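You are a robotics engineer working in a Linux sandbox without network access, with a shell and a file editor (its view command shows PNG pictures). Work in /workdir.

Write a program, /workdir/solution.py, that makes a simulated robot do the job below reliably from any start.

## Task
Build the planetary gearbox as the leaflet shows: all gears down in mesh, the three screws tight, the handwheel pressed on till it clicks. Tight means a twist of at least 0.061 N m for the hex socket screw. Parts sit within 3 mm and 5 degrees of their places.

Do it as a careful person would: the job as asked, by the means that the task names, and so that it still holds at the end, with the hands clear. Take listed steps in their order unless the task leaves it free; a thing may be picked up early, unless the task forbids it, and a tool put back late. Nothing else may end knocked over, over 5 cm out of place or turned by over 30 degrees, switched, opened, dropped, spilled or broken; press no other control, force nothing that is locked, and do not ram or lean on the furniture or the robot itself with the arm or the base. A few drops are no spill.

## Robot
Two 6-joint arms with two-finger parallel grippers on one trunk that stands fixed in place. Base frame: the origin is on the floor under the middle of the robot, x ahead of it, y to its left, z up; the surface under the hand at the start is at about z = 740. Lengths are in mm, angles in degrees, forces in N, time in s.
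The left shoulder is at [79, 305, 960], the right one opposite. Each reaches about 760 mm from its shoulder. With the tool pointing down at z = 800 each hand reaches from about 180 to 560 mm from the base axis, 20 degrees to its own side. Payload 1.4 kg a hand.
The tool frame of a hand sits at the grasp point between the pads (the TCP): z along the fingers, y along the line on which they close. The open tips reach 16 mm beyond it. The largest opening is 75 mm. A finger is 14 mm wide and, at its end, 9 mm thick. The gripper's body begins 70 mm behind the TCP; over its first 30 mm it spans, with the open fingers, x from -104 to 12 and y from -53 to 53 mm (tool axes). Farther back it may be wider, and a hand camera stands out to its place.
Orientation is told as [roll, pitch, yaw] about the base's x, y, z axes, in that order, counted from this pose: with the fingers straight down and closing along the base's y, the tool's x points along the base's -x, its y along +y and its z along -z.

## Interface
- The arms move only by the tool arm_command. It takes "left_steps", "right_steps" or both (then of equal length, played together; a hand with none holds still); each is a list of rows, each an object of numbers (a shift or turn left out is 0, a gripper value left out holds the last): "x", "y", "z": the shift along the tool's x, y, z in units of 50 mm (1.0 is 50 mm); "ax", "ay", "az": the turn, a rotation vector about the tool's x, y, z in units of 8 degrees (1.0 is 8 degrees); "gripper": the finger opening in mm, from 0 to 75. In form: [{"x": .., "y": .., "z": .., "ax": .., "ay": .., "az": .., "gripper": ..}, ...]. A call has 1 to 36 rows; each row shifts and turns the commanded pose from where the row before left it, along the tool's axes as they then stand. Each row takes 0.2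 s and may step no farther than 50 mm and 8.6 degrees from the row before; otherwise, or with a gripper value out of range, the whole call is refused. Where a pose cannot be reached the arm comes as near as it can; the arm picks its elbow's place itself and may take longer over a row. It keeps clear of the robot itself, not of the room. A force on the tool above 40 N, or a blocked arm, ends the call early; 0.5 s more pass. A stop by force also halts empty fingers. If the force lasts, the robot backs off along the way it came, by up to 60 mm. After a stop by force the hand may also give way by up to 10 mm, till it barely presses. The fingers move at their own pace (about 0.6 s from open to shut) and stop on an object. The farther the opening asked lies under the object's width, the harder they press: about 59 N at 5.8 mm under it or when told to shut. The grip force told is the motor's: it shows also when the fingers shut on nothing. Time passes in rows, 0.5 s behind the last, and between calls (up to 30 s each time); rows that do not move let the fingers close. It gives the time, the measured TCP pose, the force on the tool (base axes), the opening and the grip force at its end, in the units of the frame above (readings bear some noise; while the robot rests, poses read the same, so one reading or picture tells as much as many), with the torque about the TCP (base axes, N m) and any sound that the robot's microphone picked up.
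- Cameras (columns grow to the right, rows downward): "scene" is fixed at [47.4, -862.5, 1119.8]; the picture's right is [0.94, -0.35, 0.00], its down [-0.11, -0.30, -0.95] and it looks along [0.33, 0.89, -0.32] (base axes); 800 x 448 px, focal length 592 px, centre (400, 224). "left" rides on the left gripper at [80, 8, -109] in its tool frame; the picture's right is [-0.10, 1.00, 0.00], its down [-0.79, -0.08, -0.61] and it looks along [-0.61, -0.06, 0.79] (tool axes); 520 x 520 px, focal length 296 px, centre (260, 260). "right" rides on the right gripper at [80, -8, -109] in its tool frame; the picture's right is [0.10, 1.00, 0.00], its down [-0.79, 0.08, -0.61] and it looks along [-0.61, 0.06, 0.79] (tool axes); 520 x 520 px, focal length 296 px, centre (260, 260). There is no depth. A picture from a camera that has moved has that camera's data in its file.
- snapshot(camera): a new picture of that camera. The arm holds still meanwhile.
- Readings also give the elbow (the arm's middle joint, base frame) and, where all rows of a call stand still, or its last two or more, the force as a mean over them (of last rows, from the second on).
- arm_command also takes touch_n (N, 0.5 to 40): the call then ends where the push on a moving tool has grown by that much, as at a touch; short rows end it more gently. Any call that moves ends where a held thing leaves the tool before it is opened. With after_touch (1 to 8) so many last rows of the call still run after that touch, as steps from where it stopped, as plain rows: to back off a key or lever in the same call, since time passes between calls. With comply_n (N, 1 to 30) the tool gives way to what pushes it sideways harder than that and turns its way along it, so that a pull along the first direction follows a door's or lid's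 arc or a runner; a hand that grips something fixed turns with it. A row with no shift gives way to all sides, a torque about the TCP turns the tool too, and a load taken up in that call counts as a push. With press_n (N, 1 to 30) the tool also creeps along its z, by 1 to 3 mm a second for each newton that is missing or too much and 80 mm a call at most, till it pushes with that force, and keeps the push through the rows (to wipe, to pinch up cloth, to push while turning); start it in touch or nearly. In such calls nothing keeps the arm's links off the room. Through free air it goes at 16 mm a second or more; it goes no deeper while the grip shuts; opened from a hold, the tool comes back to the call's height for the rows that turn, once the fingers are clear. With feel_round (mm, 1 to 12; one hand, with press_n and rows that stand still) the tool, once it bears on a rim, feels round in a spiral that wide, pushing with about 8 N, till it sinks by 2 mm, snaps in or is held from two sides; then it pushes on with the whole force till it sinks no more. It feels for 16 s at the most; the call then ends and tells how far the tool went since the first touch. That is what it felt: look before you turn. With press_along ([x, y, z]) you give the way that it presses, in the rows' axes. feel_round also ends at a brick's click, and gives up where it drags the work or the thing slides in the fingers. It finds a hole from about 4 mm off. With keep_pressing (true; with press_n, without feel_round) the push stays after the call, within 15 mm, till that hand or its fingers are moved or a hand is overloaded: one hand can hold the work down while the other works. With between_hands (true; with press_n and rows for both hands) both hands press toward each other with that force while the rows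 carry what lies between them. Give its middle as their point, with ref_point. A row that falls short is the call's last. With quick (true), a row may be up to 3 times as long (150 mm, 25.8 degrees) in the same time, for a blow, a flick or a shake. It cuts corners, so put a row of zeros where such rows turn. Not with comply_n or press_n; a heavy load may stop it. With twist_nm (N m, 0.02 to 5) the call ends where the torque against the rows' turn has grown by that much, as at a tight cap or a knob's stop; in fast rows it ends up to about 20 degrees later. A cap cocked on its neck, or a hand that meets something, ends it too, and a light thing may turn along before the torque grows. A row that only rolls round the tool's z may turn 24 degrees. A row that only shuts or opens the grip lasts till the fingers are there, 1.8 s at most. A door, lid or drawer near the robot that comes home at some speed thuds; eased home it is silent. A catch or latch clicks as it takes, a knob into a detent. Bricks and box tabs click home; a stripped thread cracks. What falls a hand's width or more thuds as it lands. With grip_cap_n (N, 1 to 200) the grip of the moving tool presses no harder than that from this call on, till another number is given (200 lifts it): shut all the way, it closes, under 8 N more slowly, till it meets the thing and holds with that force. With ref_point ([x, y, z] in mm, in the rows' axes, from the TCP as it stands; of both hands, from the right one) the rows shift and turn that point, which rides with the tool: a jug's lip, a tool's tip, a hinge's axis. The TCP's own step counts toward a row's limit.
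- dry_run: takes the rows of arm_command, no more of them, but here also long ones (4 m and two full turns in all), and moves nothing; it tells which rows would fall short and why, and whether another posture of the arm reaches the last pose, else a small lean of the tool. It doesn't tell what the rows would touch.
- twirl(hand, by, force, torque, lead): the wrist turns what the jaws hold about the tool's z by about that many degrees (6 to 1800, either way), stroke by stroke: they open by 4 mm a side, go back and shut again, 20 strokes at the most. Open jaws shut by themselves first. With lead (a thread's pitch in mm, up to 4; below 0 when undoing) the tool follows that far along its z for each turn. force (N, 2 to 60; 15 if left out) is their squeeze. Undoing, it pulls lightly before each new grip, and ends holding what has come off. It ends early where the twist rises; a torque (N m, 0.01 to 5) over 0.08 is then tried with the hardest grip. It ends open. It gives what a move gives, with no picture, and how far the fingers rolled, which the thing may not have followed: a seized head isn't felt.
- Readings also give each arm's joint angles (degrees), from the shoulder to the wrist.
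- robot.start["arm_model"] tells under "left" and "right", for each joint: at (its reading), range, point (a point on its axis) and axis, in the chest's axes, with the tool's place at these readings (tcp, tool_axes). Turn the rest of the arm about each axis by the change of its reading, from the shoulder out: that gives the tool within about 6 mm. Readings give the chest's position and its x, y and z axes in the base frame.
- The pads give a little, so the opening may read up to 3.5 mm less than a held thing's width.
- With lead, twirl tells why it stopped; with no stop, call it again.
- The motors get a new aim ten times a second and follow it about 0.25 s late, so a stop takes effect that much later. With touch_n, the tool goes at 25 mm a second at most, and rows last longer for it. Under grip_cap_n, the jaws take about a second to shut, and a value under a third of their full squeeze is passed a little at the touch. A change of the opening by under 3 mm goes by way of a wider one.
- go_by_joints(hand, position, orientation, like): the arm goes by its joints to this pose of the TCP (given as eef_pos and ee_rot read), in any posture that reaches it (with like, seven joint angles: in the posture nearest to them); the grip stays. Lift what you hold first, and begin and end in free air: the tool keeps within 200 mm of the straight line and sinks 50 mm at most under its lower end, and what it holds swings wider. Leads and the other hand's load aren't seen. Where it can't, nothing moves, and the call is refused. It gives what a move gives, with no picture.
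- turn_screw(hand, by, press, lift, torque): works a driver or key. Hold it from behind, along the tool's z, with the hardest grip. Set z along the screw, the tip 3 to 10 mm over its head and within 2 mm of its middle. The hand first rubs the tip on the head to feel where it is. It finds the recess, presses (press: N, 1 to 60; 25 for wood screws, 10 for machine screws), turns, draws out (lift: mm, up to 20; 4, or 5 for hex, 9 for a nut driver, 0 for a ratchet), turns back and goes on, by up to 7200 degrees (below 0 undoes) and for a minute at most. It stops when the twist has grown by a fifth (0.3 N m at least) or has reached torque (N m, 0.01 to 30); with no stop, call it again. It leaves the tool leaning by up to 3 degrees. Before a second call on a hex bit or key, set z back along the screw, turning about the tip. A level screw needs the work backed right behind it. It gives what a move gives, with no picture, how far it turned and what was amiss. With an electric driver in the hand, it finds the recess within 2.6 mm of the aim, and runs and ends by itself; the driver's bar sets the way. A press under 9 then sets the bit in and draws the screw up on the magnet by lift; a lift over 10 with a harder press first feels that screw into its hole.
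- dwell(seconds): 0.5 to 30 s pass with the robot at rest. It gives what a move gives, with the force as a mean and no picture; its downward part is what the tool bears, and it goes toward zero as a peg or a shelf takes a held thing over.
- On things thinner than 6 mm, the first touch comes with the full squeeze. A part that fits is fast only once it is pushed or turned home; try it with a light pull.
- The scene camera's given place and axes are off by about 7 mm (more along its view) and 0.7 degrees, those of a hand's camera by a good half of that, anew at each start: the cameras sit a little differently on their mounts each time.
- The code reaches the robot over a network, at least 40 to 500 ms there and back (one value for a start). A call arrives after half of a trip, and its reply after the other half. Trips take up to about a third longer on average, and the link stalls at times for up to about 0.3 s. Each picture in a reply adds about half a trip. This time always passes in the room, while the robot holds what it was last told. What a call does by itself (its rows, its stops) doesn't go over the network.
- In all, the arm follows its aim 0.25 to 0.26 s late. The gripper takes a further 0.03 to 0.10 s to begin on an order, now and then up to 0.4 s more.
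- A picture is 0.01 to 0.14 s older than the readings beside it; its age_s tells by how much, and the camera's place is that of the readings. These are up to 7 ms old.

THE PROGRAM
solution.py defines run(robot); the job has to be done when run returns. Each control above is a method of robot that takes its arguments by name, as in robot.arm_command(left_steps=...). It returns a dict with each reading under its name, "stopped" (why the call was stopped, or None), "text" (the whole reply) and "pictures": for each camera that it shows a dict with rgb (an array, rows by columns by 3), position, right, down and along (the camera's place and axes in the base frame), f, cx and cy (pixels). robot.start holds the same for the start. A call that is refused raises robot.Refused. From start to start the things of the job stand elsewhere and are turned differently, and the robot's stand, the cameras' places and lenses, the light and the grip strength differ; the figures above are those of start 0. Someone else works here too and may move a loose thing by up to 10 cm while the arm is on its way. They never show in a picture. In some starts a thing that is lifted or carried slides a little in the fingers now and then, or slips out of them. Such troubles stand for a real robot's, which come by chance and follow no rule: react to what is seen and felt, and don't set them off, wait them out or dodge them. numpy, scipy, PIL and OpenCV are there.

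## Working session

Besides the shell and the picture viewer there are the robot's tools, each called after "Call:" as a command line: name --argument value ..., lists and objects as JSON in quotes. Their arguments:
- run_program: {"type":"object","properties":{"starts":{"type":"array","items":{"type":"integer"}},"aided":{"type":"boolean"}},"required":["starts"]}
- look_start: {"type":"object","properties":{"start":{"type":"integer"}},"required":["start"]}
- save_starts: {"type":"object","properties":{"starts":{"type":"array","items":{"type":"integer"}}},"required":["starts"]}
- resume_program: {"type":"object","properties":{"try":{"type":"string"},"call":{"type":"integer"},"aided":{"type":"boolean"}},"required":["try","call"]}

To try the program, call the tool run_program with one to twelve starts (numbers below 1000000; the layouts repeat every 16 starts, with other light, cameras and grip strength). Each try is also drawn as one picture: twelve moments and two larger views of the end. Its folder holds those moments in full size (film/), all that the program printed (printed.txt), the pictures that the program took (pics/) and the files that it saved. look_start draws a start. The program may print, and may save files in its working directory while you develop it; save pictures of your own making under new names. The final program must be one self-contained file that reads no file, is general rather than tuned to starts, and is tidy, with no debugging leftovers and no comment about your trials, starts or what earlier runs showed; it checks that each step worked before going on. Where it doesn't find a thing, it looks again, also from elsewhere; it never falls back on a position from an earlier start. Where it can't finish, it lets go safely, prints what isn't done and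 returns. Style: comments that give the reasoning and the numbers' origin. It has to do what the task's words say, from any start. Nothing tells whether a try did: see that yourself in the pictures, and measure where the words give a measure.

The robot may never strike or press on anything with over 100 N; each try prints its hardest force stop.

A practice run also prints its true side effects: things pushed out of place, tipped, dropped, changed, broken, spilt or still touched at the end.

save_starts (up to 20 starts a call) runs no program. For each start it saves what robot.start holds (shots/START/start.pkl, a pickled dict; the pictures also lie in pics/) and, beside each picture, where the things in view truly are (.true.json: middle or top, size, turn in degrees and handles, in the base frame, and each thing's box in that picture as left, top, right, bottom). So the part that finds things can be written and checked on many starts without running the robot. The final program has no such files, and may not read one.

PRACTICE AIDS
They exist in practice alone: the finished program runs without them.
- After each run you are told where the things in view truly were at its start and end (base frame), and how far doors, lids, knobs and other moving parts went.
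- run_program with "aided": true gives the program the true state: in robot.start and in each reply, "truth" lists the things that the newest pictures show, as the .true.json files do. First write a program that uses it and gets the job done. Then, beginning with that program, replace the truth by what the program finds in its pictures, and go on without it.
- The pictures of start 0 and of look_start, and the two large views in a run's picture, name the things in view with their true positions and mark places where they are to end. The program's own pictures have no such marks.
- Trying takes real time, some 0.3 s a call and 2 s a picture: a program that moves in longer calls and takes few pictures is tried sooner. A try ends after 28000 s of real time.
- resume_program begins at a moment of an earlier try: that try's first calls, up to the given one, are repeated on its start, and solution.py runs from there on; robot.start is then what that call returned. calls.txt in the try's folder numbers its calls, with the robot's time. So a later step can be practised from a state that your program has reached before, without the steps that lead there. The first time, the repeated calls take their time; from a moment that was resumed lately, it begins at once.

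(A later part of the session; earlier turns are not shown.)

```bash
cd /workdir && ls -la src dev && wc -l src/*.py
```

```text
dev:
total 4448
drwxr-xr-x 2 agent agent    4096 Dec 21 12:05 .
drwxr-xr-x 9 agent agent    4096 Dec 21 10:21 ..
-rw-r--r-- 1 agent agent 2128497 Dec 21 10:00 D.pkl
-rw-r--r-- 1 agent agent 2153440 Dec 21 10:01 D2.pkl
-rw-r--r-- 1 agent agent    1726 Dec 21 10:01 arm1.py
-rwxr-xr-x 1 agent agent     361 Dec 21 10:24 build.sh
-rw-r--r-- 1 agent agent    2071 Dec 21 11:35 common.py
-rw-r--r-- 1 agent agent    2621 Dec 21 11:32 dbg.py
-rw-r--r-- 1 agent agent    3623 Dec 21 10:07 fing.py
-rw-r--r-- 1 agent agent    1756 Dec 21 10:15 fr.py
-rw-r--r-- 1 agent agent    2286 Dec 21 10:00 geo1.py
-rw-r--r-- 1 agent agent    1861 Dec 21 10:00 geo2.py
-rw-r--r-- 1 agent agent     505 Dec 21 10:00 geo3.py
-rw-r--r-- 1 agent agent    3178 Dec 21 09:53 kin.py
-rw-r--r-- 1 agent agent    1411 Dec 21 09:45 lib0.py
-rw-r--r-- 1 agent agent     642 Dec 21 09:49 mont.py
-rw-r--r-- 1 agent agent    1888 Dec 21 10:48 off.py
-rw-r--r-- 1 agent agent     268 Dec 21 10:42 r1.py
-rw-r--r-- 1 agent agent     221 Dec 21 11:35 r2.py
-rw-r--r-- 1 agent agent     723 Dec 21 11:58 r3.py
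-rw-r--r-- 1 agent agent    1565 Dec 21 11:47 r4.py
-rw-r--r-- 1 agent agent     558 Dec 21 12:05 r5.py
-rw-r--r-- 1 agent agent     409 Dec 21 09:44 sheet.py
-rw-r--r-- 1 agent agent    1344 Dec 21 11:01 sn.py
-rw-r--r-- 1 agent agent   86059 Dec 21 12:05 sol.py
-rw-r--r-- 1 agent agent    1021 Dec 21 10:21 t1.py
-rw-r--r-- 1 agent agent     482 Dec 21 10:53 t10.py
-rw-r--r-- 1 agent agent     548 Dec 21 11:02 t11.py
-rw-r--r-- 1 agent agent     416 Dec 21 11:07 t12.py
-rw-r--r-- 1 agent agent     750 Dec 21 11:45 t13.py
-rw-r--r-- 1 agent agent     396 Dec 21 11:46 t14.py
-rw-r--r-- 1 agent agent    1021 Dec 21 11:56 t15.py
-rw-r--r-- 1 agent agent    1376 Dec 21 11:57 t16.py
-rw-r--r-- 1 agent agent    1101 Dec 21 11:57 t17.py
-rw-r--r-- 1 agent agent     500 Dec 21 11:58 t18.py
-rw-r--r-- 1 agent agent     441 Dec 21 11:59 t19.py
-rw-r--r-- 1 agent agent     625 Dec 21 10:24 t2.py
-rw-r--r-- 1 agent agent     699 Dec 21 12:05 t20.py
-rw-r--r-- 1 agent agent    1005 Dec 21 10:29 t3.py
-rw-r--r-- 1 agent agent     863 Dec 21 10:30 t4.py
-rw-r--r-- 1 agent agent     408 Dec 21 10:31 t5.py
-rw-r--r-- 1 agent agent     432 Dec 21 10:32 t6.py
-rw-r--r-- 1 agent agent    1208 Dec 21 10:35 t7.py
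-rw-r--r-- 1 agent agent     402 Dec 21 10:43 t8.py
-rw-r--r-- 1 agent agent     734 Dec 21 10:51 t9.py
-rw-r--r-- 1 agent agent    2180 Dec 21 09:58 vis0.py
-rw-r--r-- 1 agent agent     603 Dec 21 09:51 zoom.py

src:
total 108
drwxr-xr-x 2 agent agent  4096 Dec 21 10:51 .
drwxr-xr-x 9 agent agent  4096 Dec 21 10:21 ..
-rw-r--r-- 1 agent agent  5354 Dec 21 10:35 10_head.py
-rw-r--r-- 1 agent agent 18146 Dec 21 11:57 20_view.py
-rw-r--r-- 1 agent agent 13971 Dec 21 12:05 30_parts.py
-rw-r--r-- 1 agent agent 10088 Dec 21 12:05 40_hand.py
-rw-r--r-- 1 agent agent  5767 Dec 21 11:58 50_room.py
-rw-r--r-- 1 agent agent  4942 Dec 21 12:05 55_grasp.py
-rw-r--r-- 1 agent agent  8795 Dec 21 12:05 60_job.py
-rw-r--r-- 1 agent agent 16371 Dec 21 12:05 65_work.py
  158 src/10_head.py
  343 src/20_view.py
  274 src/30_parts.py
  193 src/40_hand.py
  106 src/50_room.py
  107 src/55_grasp.py
  173 src/60_job.py
  305 src/65_work.py
 1659 total
```

```bash
cd /workdir && cat src/10_head.py src/20_view.py
```

```text
"""Build the planetary gearbox with two soft arms and their hand cameras."""
import cv2
import numpy as np
from scipy.ndimage import map_coordinates
from scipy.optimize import least_squares
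from scipy.spatial.transform import Rotation

TABLE = 740.0                   # height of the bench, from the robot's description
UP = np.array([0.0, 0.0, 1.0])
TIP = 16.0                      # the fingertips lie this far beyond the TCP


class Trouble(Exception):
    """A step did not work; the text says which."""


# ---------------------------------------------------------------- geometry

def about(axis, degrees):
    """Rotation matrix about x, y or z (0, 1, 2); for an array of angles, one matrix each."""
    c, s = np.cos(np.radians(degrees)), np.sin(np.radians(degrees))
    i, j = (axis + 1) % 3, (axis + 2) % 3
    R = np.zeros(np.shape(degrees) + (3, 3))
    R[..., axis, axis], R[..., i, i], R[..., j, j], R[..., i, j], R[..., j, i] = 1, c, c, -s, s
    return R


def rx(degrees):
    return about(0, degrees)


def ry(degrees):
    return about(1, degrees)


def rz(degrees):
    return about(2, degrees)


def turn(vector):
    """Rotation matrix of a rotation vector in degrees."""
    return cv2.Rodrigues(np.radians(np.asarray(vector, float)))[0]


def turn_vector(matrix):
    return Rotation.from_matrix(matrix).as_rotvec(degrees=True)


DOWN = np.diag([-1.0, 1.0, -1.0])       # tool axes at roll = pitch = yaw = 0


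def tool_axes(yaw, lean=0.0):
    """Tool axes with a level closing line; a lean above 0 points the fingers away from the camera."""
    return rz(yaw) @ ry(-lean) @ DOWN


def wrap(angle, period=360.0):
    return (angle + period / 2) % period - period / 2


def heading(vector):
    return np.degrees(np.arctan2(vector[1], vector[0]))


def polar(radius, angle, z=0.0):
    angle = np.radians(angle)
    return np.stack(np.broadcast_arrays(radius * np.cos(angle), radius * np.sin(angle), z), -1)


def circle(radius, z=0.0, count=48):
    return polar(radius, np.arange(count) * 360.0 / count, z)


def flat(vector):
    """Length of the level part of a vector."""
    return float(np.hypot(vector[0], vector[1]))


def slant(axes):
    """Degrees by which a part's own z is off the vertical."""
    return float(np.degrees(np.arccos(np.clip(axes[2, 2], -1, 1))))


class Pose:
    """Place and axes (columns) of a tool, a camera or a part."""

    def __init__(self, place, axes=np.eye(3)):
        self.p = np.array(place, float)
        self.R = np.array(axes, float)

    def __matmul__(self, other):
        return Pose(self.at(other.p), self.R @ other.R)

    def at(self, points):
        return np.asarray(points, float) @ self.R.T + self.p

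    def inverse(self):
        return Pose(-self.R.T @ self.p, self.R.T)

    def moved(self, shift, rotation=(0, 0, 0)):
        """Shifted, and turned about its own origin; both along the outer axes."""
        return Pose(self.p + shift, turn(rotation) @ self.R)

    @property
    def yaw(self):
        return heading(self.R[:, 0])


# -------------------------------------------------------------- kinematics
# Link lengths taken from robot.start["arm_model"]; they give the read pose within 0.2 mm.
SHOULDER_OUT, UPPER_ARM, FOREARM, FOREARM_SIDE, WRIST = 20.2, 264.0, 245.0, 60.0, 73.8
TCP_FROM_WRIST = np.array([44.1, 0.0, 166.6])
# The joints' ranges; the elbow is kept from stretching fully, where it has no hold on the reach.
LOWEST = np.array([-148.0, -88.0, 24.0, -88.0, 2.0, -118.0])
HIGHEST = np.array([173.0, 118.0, 175.0, 88.0, 178.0, 118.0])


def shoulder(side):
    """Where the first axis passes the shoulder's height; side is 1 for right, -1 for left."""
    return np.array([60.0, -300.0 * side, 960.0])


def forward(q, side):
    """The tool's pose at these joint angles; rows of angles give rows of places and axes."""
    q = np.transpose(q)
    R = rz(side * q[0])
    p = shoulder(side) + R @ [SHOULDER_OUT, 0, 0]
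    for angle, link in ((q[1], [0, 0, UPPER_ARM]), (q[2], [-FOREARM_SIDE, 0, FOREARM]), (q[3], [0, 0, WRIST])):
        R = R @ ry(angle)
        p = p + R @ link
    R = R @ rx(side * (q[4] - 90)) @ rz(side * q[5])
    return Pose(p + R @ TCP_FROM_WRIST, R)


def inverse(pose, side):
    """Elbow-up joint angles for a tool pose, or None beyond reach."""
    wrist = pose.p - pose.R @ TCP_FROM_WRIST - shoulder(side)
    swing = heading(wrist)
    wrist, rest = rz(-swing) @ wrist, rz(-swing) @ pose.R
    pitch = np.degrees(np.arctan2(rest[0, 2], rest[2, 2])) % 360
    rest = ry(-pitch) @ rest
    sway = np.degrees(np.arctan2(-rest[1, 2], rest[2, 2]))
    roll = heading((rx(-sway) @ rest)[:, 0])
    x, _, z = wrist - [SHOULDER_OUT, 0, 0] - ry(pitch) @ [0, 0, WRIST]
    forearm = np.hypot(FOREARM, FOREARM_SIDE)
    cosine = (x * x + z * z - UPPER_ARM ** 2 - forearm ** 2) / (2 * UPPER_ARM * forearm)
    if abs(cosine) > 1:
        return None
    bend = np.arccos(cosine)
    upper = np.degrees(np.arctan2(x, z) - np.arctan2(forearm * np.sin(bend), UPPER_ARM + forearm * cosine))
    elbow = np.degrees(bend + np.arctan2(FOREARM_SIDE, FOREARM))
    return np.array([side * swing, upper, elbow, pitch - upper - elbow, 90 + side * sway, side * roll])


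def leeway(q):
    """Degrees left to the nearest end of a joint's range."""
    return -90.0 if q is None else float(min(np.min(q - LOWEST), np.min(HIGHEST - q)))


# ---------------------------------------------------------------- pictures

def camera_mount(side):
    """The hand camera in the tool frame as the description gives it (axes: right, down, along)."""
    axes = np.array([[0.0975 * side, 0.9952, 0.0], [-0.787, 0.077 * side, -0.612], [-0.6092, 0.0597 * side, 0.7908]])
    return Pose([80.0, -8.0 * side, -109.0], Rotation.from_matrix(axes.T).as_matrix())


# A finger's outline as its camera sees it: x, distance from the pad's face, z (measured in pictures).
FINGER_OUTLINE = np.array([[-20.61, 0.15, -1.23], [-4.64, 0.0, 15.72], [5.51, 0.09, 16.0],
                           [6.07, 2.66, 16.86], [6.18, 7.56, -10.99], [6.49, 10.21, -18.13]])
FINGER_ROOT = np.array([[7.0, 25.0, -53.0], [7.0, 0.0, -66.0], [-100.0, 0.0, -66.0], [-62.0, 0.0, -38.0]])
BODY_EDGE = np.array([[9.0, -66.0, -54.0], [9.0, 66.0, -54.0], [25.0, 50.0, -125.0], [25.0, -50.0, -125.0]])


def blur(image, sigma):
    return cv2.GaussianBlur(image, (0, 0), sigma)


def ramp(value, low, high):
    """0 at low, 1 at high, straight in between."""
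    return np.clip((value - low) / (high - low), 0, 1)


def sample(image, pixels):
    return map_coordinates(image, [pixels[..., 1], pixels[..., 0]], order=1, mode="constant", cval=np.nan)


def edge_search(image, pixels, normals, reach):
    """The steepest rise in brightness along each normal: where it is, and how steep."""
    steps = np.arange(-reach - 1, reach + 1.01, 0.5)
    profile = sample(image, pixels[:, None] + normals[:, None] * steps[:, None])
    rise = profile[:, 2:] - profile[:, :-2]
    outside = np.isnan(rise).any(1)
    rise, steps = np.nan_to_num(rise), steps[1:-1]
    best = np.clip(np.argmax(rise, 1), 1, len(steps) - 2)
    a, b, c = (rise[np.arange(len(best)), best + k] for k in (-1, 0, 1))
    offset = steps[best] + 0.5 * np.clip(0.5 * (a - c) / np.minimum(a - 2 * b + c, -1e-6), -1, 1)
    return pixels + normals * offset[:, None], np.where(outside, 0, b)


def peak(scores):
    """Column, row (with fractions) and height of the highest score."""
    row, column = np.unravel_index(np.argmax(scores[1:-1, 1:-1]), scores[1:-1, 1:-1].shape)
    row, column = row + 1, column + 1

    def vertex(a, b, c):
        return float(np.clip(0.5 * (a - c) / min(a - 2 * b + c, -1e-9), -1, 1))
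    return (column + vertex(*scores[row, column - 1:column + 2]),
            row + vertex(*scores[row - 1:row + 2, column]), float(scores[row, column]))


class View:
    """A hand camera's picture. Its pose comes from the joint readings and the hand's calibration."""

    def __init__(self, hand, picture):
        self.hand = hand
        self.rgb = picture["rgb"].astype(np.float32)
        self.size = np.array(self.rgb.shape[1::-1])
        self.focal = picture["f"]
        self.centre = np.array([picture["cx"], picture["cy"]]) - 0.5        # pixel centres count from 0
        axes = Rotation.from_matrix(np.array([picture[key] for key in ("right", "down", "along")]).T)
        told = Pose(picture["position"], axes.as_matrix())
        self.q = inverse(told @ camera_mount(hand.side).inverse(), hand.side)
        self.q[0] -= hand.play
        self.opening = hand.opening
        self.tints = {}
        self.update()

    def tinted(self, tint):
        if tint not in self.tints:
            self.tints[tint] = tint(self.rgb).astype(np.float32)
        return self.tints[tint]

    def update(self):
        """Take over the hand's present calibration."""
        self.tool = self.hand.true_pose(self.q)
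        self.camera = self.tool @ self.hand.mount
        self.free = np.ones(self.rgb.shape[:2], np.uint8)
        self.blank(self.free, self.tool.at(BODY_EDGE))
        for sign in (1, -1):
            finger = (np.vstack([FINGER_OUTLINE, FINGER_ROOT]) + [0, self.opening / 2, 0]) * [1, sign, 1]
            self.blank(self.free, self.tool.at(finger[:6]))
            self.blank(self.free, self.tool.at(finger[[0, 4, 5, 6, 7, 8, 9]]))
        self.free = cv2.erode(self.free, np.ones((5, 5), np.uint8))

    def project(self, points, camera=None):
        camera = camera or self.camera
        local = (np.asarray(points, float) - camera.p) @ camera.R
        return local[..., :2] / np.maximum(local[..., 2:], 1.0) * self.focal + self.centre

    def locate(self, pixels, z):
        """Where the rays through these pixels meet the level plane at height z."""
        offsets = (np.asarray(pixels, float) - self.centre) / self.focal
        rays = np.concatenate([offsets, np.ones_like(offsets[..., :1])], -1) @ self.camera.R.T
        return self.camera.p + rays * ((z - self.camera.p[2]) / np.minimum(rays[..., 2:], -1e-3))

    def scale(self, point):
        """Pixels per mm at a point."""
        return self.focal / max((point - self.camera.p) @ self.camera.R[:, 2], 1.0)

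    def blank(self, mask, points):
        """Clear the mask behind the convex hull of the points."""
        pixels = np.clip(self.project(points), -4000, 4000)
        cv2.fillConvexPoly(mask, cv2.convexHull(np.rint(pixels).astype(np.int32)), 0)

    def free_of(self, solids):
        """The part of the picture that neither the gripper nor one of these convex solids hides."""
        mask = self.free.copy()
        for points in solids:
            self.blank(mask, points)
        return mask

    def shows(self, points, mask=None):
        mask = self.free if mask is None else mask
        return np.nan_to_num(sample(mask.astype(np.float32), self.project(np.atleast_2d(points)))) > 0.99

    def from_above(self, image, pose, half, step):
        """The picture as it falls on the x-y plane of a pose; columns go along x, rows along y."""
        ticks = np.arange(-round(half / step), round(half / step) + 1) * step
        x, y = np.meshgrid(ticks, ticks)
        pixels = self.project(pose.at(np.dstack([x, y, 0 * x]))).astype(np.float32)
        return cv2.remap(image, pixels[..., 0], pixels[..., 1], cv2.INTER_LINEAR)

    def find_pattern(self, image, pose, pattern, reach, step):
        """Best place, within reach of a pose and in its plane, for a pattern sampled at this step."""
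        patch = self.from_above(image, pose, len(pattern) // 2 * step + reach, step)
        scores = cv2.matchTemplate(patch, pattern, cv2.TM_CCOEFF_NORMED)
        column, row, score = peak(np.nan_to_num(scores))
        middle = (len(scores) - 1) / 2
        return pose.at([(column - middle) * step, (row - middle) * step, 0]), score


def ring_pattern(levels, half, step, soft=0.5):
    """Concentric rings: levels is a list of (outer radius, brightness), from the inside out."""
    ticks = np.arange(-round(half / step), round(half / step) + 1) * step
    radius = np.hypot(*np.meshgrid(ticks, ticks))
    pattern = np.full(radius.shape, float(levels[0][1]))
    for (edge, inner), (_, outer) in zip(levels, levels[1:]):
        pattern += (outer - inner) * ramp(radius, edge - soft / 2, edge + soft / 2)
    return pattern.astype(np.float32)


# ---------------------------------------------------------------- the base
# Measured in pictures: a disc of 132 x 10 mm with a bevelled edge, three hollow posts 30 mm from
# its middle that end 28 mm above the bench. The base's own frame lies on the bench, x through a post.
DISC_RADIUS, DISC_TOP, POST_CIRCLE, POST_TOP = 66.0, 10.0, 30.0, 28.0
POST_ANGLES = (0.0, 120.0, 240.0)
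DISC_RIMS = np.vstack([circle(65.9, 0, 120), circle(65.9, 9.2, 120), circle(65.1, DISC_TOP, 120)])
POST_PATTERN = ring_pattern([(2.1, 0.3), (3.4, 1), (99, 0)], 4.35, 0.15)


def outline(view, pose, points):
    """The points on the outline of a convex part, their pixels, and the outward normals there."""
    pixels = view.project(pose.at(points))
    order = cv2.convexHull(pixels.astype(np.float32), returnPoints=False)[:, 0]
    pixels = pixels[order]
    along = np.roll(pixels, -1, 0) - pixels
    along /= np.maximum(np.linalg.norm(along, axis=1, keepdims=True), 1e-9)
    along += np.roll(along, 1, 0)
    normals = along[:, ::-1] * [1, -1] / np.maximum(np.linalg.norm(along, axis=1, keepdims=True), 1e-9)
    return points[order], pixels, normals * np.sign(np.sum(normals * (pixels - pixels.mean(0))))


def post_tops(view, base, mask):
    """The bright rings on top of the posts that show: (point on the base, pixel) each."""
    grey = view.rgb[..., :2].mean(2)
    found = []
    for angle in POST_ANGLES:
        top = polar(POST_CIRCLE, angle, POST_TOP - 0.6)         # the light catches their bevels
        if view.shows(base.at(top + circle(4.0, 0, 8)), mask).all():
            place, score = view.find_pattern(grey, base @ Pose(top), POST_PATTERN, 2.1, 0.15)
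            if score > 0.45:
                found.append((top, view.project(place)))
    return found


def base_yaw(view, base, mask):
    """The turn of the base at which bright rings lie where its posts should begin and end."""
    step, angles, along = 0.5, np.arange(0, 360.0, 0.5), 0
    for z, levels in ((POST_TOP, [(2.1, 0.3), (3.4, 1), (99, 0)]), (DISC_TOP, [(4, 0.5), (6, 1), (99, 0)])):
        patch = view.from_above(view.rgb[..., :2].mean(2), base @ Pose([0, 0, z]), 43, step)
        scores = cv2.matchTemplate(patch, ring_pattern(levels, levels[1][0] + 1.5, step), cv2.TM_CCOEFF_NORMED)
        rings = polar(POST_CIRCLE, angles, z)
        scores = sample(cv2.dilate(scores, np.ones((5, 5))), rings[:, :2] / step + (len(scores) - 1) / 2)
        along = along + scores * view.shows(base.at(rings), mask)
    return angles[np.argmax(blur(np.tile(along.reshape(3, -1).sum(0), 3)[None], 3)[0, 240:480])]


def fit_base(view, base, hidden=(), doubt=4.0, tilt_doubt=0.3, posts=True, find_yaw=False):
    """The base's pose in this view, from its grey rim against the wood and from its posts.

    doubt is how far off (mm) the given pose may be. None when the picture does not bear it out.
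    """
    mask = cv2.erode(view.free_of(hidden), np.ones((5, 5), np.uint8))
    reds = blur(view.rgb[..., 0], 0.6)
    warmth = blur(view.rgb[..., 0] - view.rgb[..., 2], 1.2)
    reaches = [2, 2]
    while reaches[0] < doubt * view.scale(base.p):
        reaches.insert(0, reaches[0] * 1.6)
    guess, tops = base, []
    for count, reach in enumerate(reaches):
        points, pixels, normals = outline(view, base, DISC_RIMS)
        edges, rise = edge_search(warmth if reach > 4 else reds, pixels, normals, reach)
        # Only an edge with the base's grey inside and wood outside is its rim.
        inside, outside = (np.nan_to_num(sample(reds, edges + k * normals)) for k in (-2.5, 2.5))
        cool, warm = (np.nan_to_num(sample(warmth, edges + k * normals)) for k in (-3, 3))
        good = view.shows(base.at(points), mask) & (rise > 0) & (warm > cool + 0.12 * outside)
        if good.sum() < 20:
            return None
        good &= (rise > 0.3 * np.median(rise[good])) & (inside > 0.6 * np.median(inside[good]))
        if posts and count == len(reaches) - 1:
            if find_yaw:
                return fit_base(view, base @ Pose([0, 0, 0], rz(base_yaw(view, base, mask))), hidden, 2, tilt_doubt)
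            tops = post_tops(view, base, mask)

        def misfit(x):
            pose = base.moved(x[:3], x[3:])
            rim = np.sum((view.project(pose.at(points[good])) - edges[good]) * normals[good], 1)
            marks = [2 * (view.project(pose.at(top)) - pixel) for top, pixel in tops]
            expected = [*pose.R[:2, 2] * 57.3 / tilt_doubt, (pose.p[2] - guess.p[2]) / doubt, x[5] / 5]
            return np.concatenate([rim, *marks, np.array(expected) * reach / 4])

        def loss(squares):
            """Stray edges count little; what is expected of the pose always counts in full."""
            grown = 1 + np.where(np.arange(len(squares)) < len(squares) - 4, squares, 0)
            return np.array([np.where(grown > 1, np.log(grown), squares), 1 / grown, (grown > 1) * -1 / grown ** 2])
        fit = least_squares(misfit, np.zeros(6), loss=loss, f_scale=reach / 5)
        base = base.moved(fit.x[:3], fit.x[3:])
    close = np.abs(fit.fun[:good.sum()]) < 0.6
    if close.sum() < max(20, 0.7 * good.sum()):
        return None
    base.rim_points, base.posts_seen = int(close.sum()), len(tops)
    return base


def spot_base(view, near=None):
    """Middle of the grey disc in a view, and how well it stands out from the wood."""
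    r, b = view.rgb[..., 0] + 8, view.rgb[..., 2] + 8
    grey = (b > 0.82 * r) & (r < 1.1 * np.percentile(r, 75))
    signs = np.where(grey, 1.0, -1.0).astype(np.float32) * view.free
    if near is None:
        near, reach = view.locate(view.centre - [0, 90], TABLE), 260
    else:
        reach = 50
    plane, step = Pose([near[0], near[1], TABLE + DISC_TOP]), 3.0
    pattern = ring_pattern([(60, 1), (71, 0), (86, -1.5), (999, 0)], 87, step)
    scores = cv2.matchTemplate(view.from_above(signs, plane, 87 + reach, step), pattern, cv2.TM_CCORR)
    column, row, score = peak(scores / np.abs(pattern).sum())
    middle = (len(scores) - 1) / 2
    return Pose(plane.at([(column - middle) * step, (row - middle) * step, -DISC_TOP])), score


# ------------------------------------------------------------- calibration

def finger_points(opening):
    """Points along both fingers' outlines in the tool frame, and the outline's direction at each."""
    points, directions = [], []
    for sign in (1, -1):
        corners = (FINGER_OUTLINE + [0, opening / 2, 0]) * [1, sign, 1]
        for start, end, count in zip(corners, corners[1:], (10, 6, 2, 10, 6)):
            shares = np.linspace(0.2, 0.8, count) if count > 2 else np.array([0.4, 0.6])
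            points.append(start + shares[:, None] * (end - start))
            directions.append(np.tile(sign * (end - start), (count, 1)))
    return np.vstack(points), np.vstack(directions)


def finger_edges(views):
    """Where the open fingers' outlines lie in these views of one hand: points, pixels and normals.

    The fingers keep their place in the picture while the bench goes by, so the median picture shows
    them dark on an even ground.
    """
    view = views[0]
    image = blur(np.median([v.rgb[..., 0] for v in views], 0).astype(np.float32), 0.7)
    points, directions = finger_points(np.mean([v.opening for v in views]))
    mount = camera_mount(view.hand.side)
    along = view.project(points + 0.01 * directions, mount) - view.project(points, mount)
    normals = along[:, ::-1] * [1, -1] / np.linalg.norm(along, axis=1, keepdims=True)
    coarse = blur(np.log(image + 10), 2)
    ticks = np.arange(-14, 14.1, 2)                 # the mounts differ by up to about 10 mm
    shifts = np.stack(np.meshgrid(ticks, ticks, ticks), -1).reshape(-1, 3)
    pixels = view.project(points - shifts[:, None], mount)
    contrast = np.mean(sample(coarse, pixels + 2.5 * normals) - sample(coarse, pixels - 2.5 * normals), 1)
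    shift = shifts[np.nanargmax(contrast)]
    for reach in (5, 3, 2):
        edges, rise = edge_search(image, view.project(points - shift, mount), normals, reach)
        good = rise > 0.3 * np.median(rise)
        shift = least_squares(lambda x: np.sum((view.project(points - x, mount) - edges) * normals, 1)[good],
                              shift, loss="soft_l1", f_scale=0.3).x
    return points[good], edges[good], normals[good]


def calibrate(hands, base, marks=()):
    """Fit each arm's joint offsets and camera mount, and the base's place, to all that was seen.

    marks holds, for each part that several views show, a list of (view, point on the part).
    The expected spreads: joint readings 1.5 degrees, mounts 4 mm and 0.3 degrees (from the
    description); play in the joints leaves 1 mm and 0.2 degrees in each sighting.
    """
    spread = np.tile([1.5] * 6 + [4.0] * 3 + [0.3] * 3, len(hands))
    shown = [(k, view, point) for k, mark in enumerate(marks) for view, point in mark]
    member = np.array([k for k, _, _ in shown], int)
    rays = np.array([view.camera.inverse().at(point) for _, view, point in shown]).reshape(-1, 3)
    heights = np.array([point[2] for _, _, point in shown])
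    angles = np.array([view.q for _, view, _ in shown]).reshape(-1, 6)
    sides = np.array([view.hand.side for _, view, _ in shown])
    doubts = 1.0 + (np.linalg.norm(rays, axis=1) / 300) ** 3

    def cameras(hand, q):
        tools = forward(q + hand.offsets, hand.side)
        return tools.p + tools.R @ hand.mount.p, tools.R @ hand.mount.R

    def unpack(x):
        for k, hand in enumerate(hands):
            own = x[3 + 12 * k:15 + 12 * k]
            hand.offsets, hand.mount = own[:6], camera_mount(hand.side).moved(own[6:9], own[9:])
        return base.moved([x[0], x[1], 0], [0, 0, x[2]])

    def misfit(x):
        moved = unpack(x)
        errors, places = [x[:3] / 100, x[3:] / spread], np.zeros((len(shown), 2))
        for hand in hands:
            view, (points, edges, normals) = hand.fingers
            errors.append(np.sum((view.project(points, hand.mount) - edges) * normals, 1) / 0.5)
            if hand.sightings:
                eyes, axes = cameras(hand, np.array([q for q, _ in hand.sightings]))
                offsets = np.array([seen.p for _, seen in hand.sightings])
                R = moved.R.T @ axes @ np.array([seen.R for _, seen in hand.sightings])
                turned = np.column_stack([R[:, :2, 2] * 57.3, wrap(heading(R[:, :, 0].T), 120)])
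                weights = np.minimum(1.0, 200 / np.linalg.norm(offsets, axis=1, keepdims=True))
                errors += [(eyes + np.einsum("nij,nj->ni", axes, offsets) - moved.p) * weights, turned / 0.2 * weights]
            own = sides == hand.side
            eyes, axes = cameras(hand, angles[own])
            along = np.einsum("nij,nj->ni", axes, rays[own])
            places[own] = (eyes + along * ((heights[own] - eyes[:, 2]) / along[:, 2])[:, None])[:, :2]
        for column in places.T:
            means = np.bincount(member, column / doubts ** 2) / np.bincount(member, 1 / doubts ** 2)
            errors.append((column - means[member]) / doubts)
        return np.concatenate([error.ravel() for error in errors])
    fit = least_squares(misfit, np.zeros(3 + len(spread)), loss="soft_l1", f_scale=1.5, ftol=1e-5)
    return unpack(fit.x)
```

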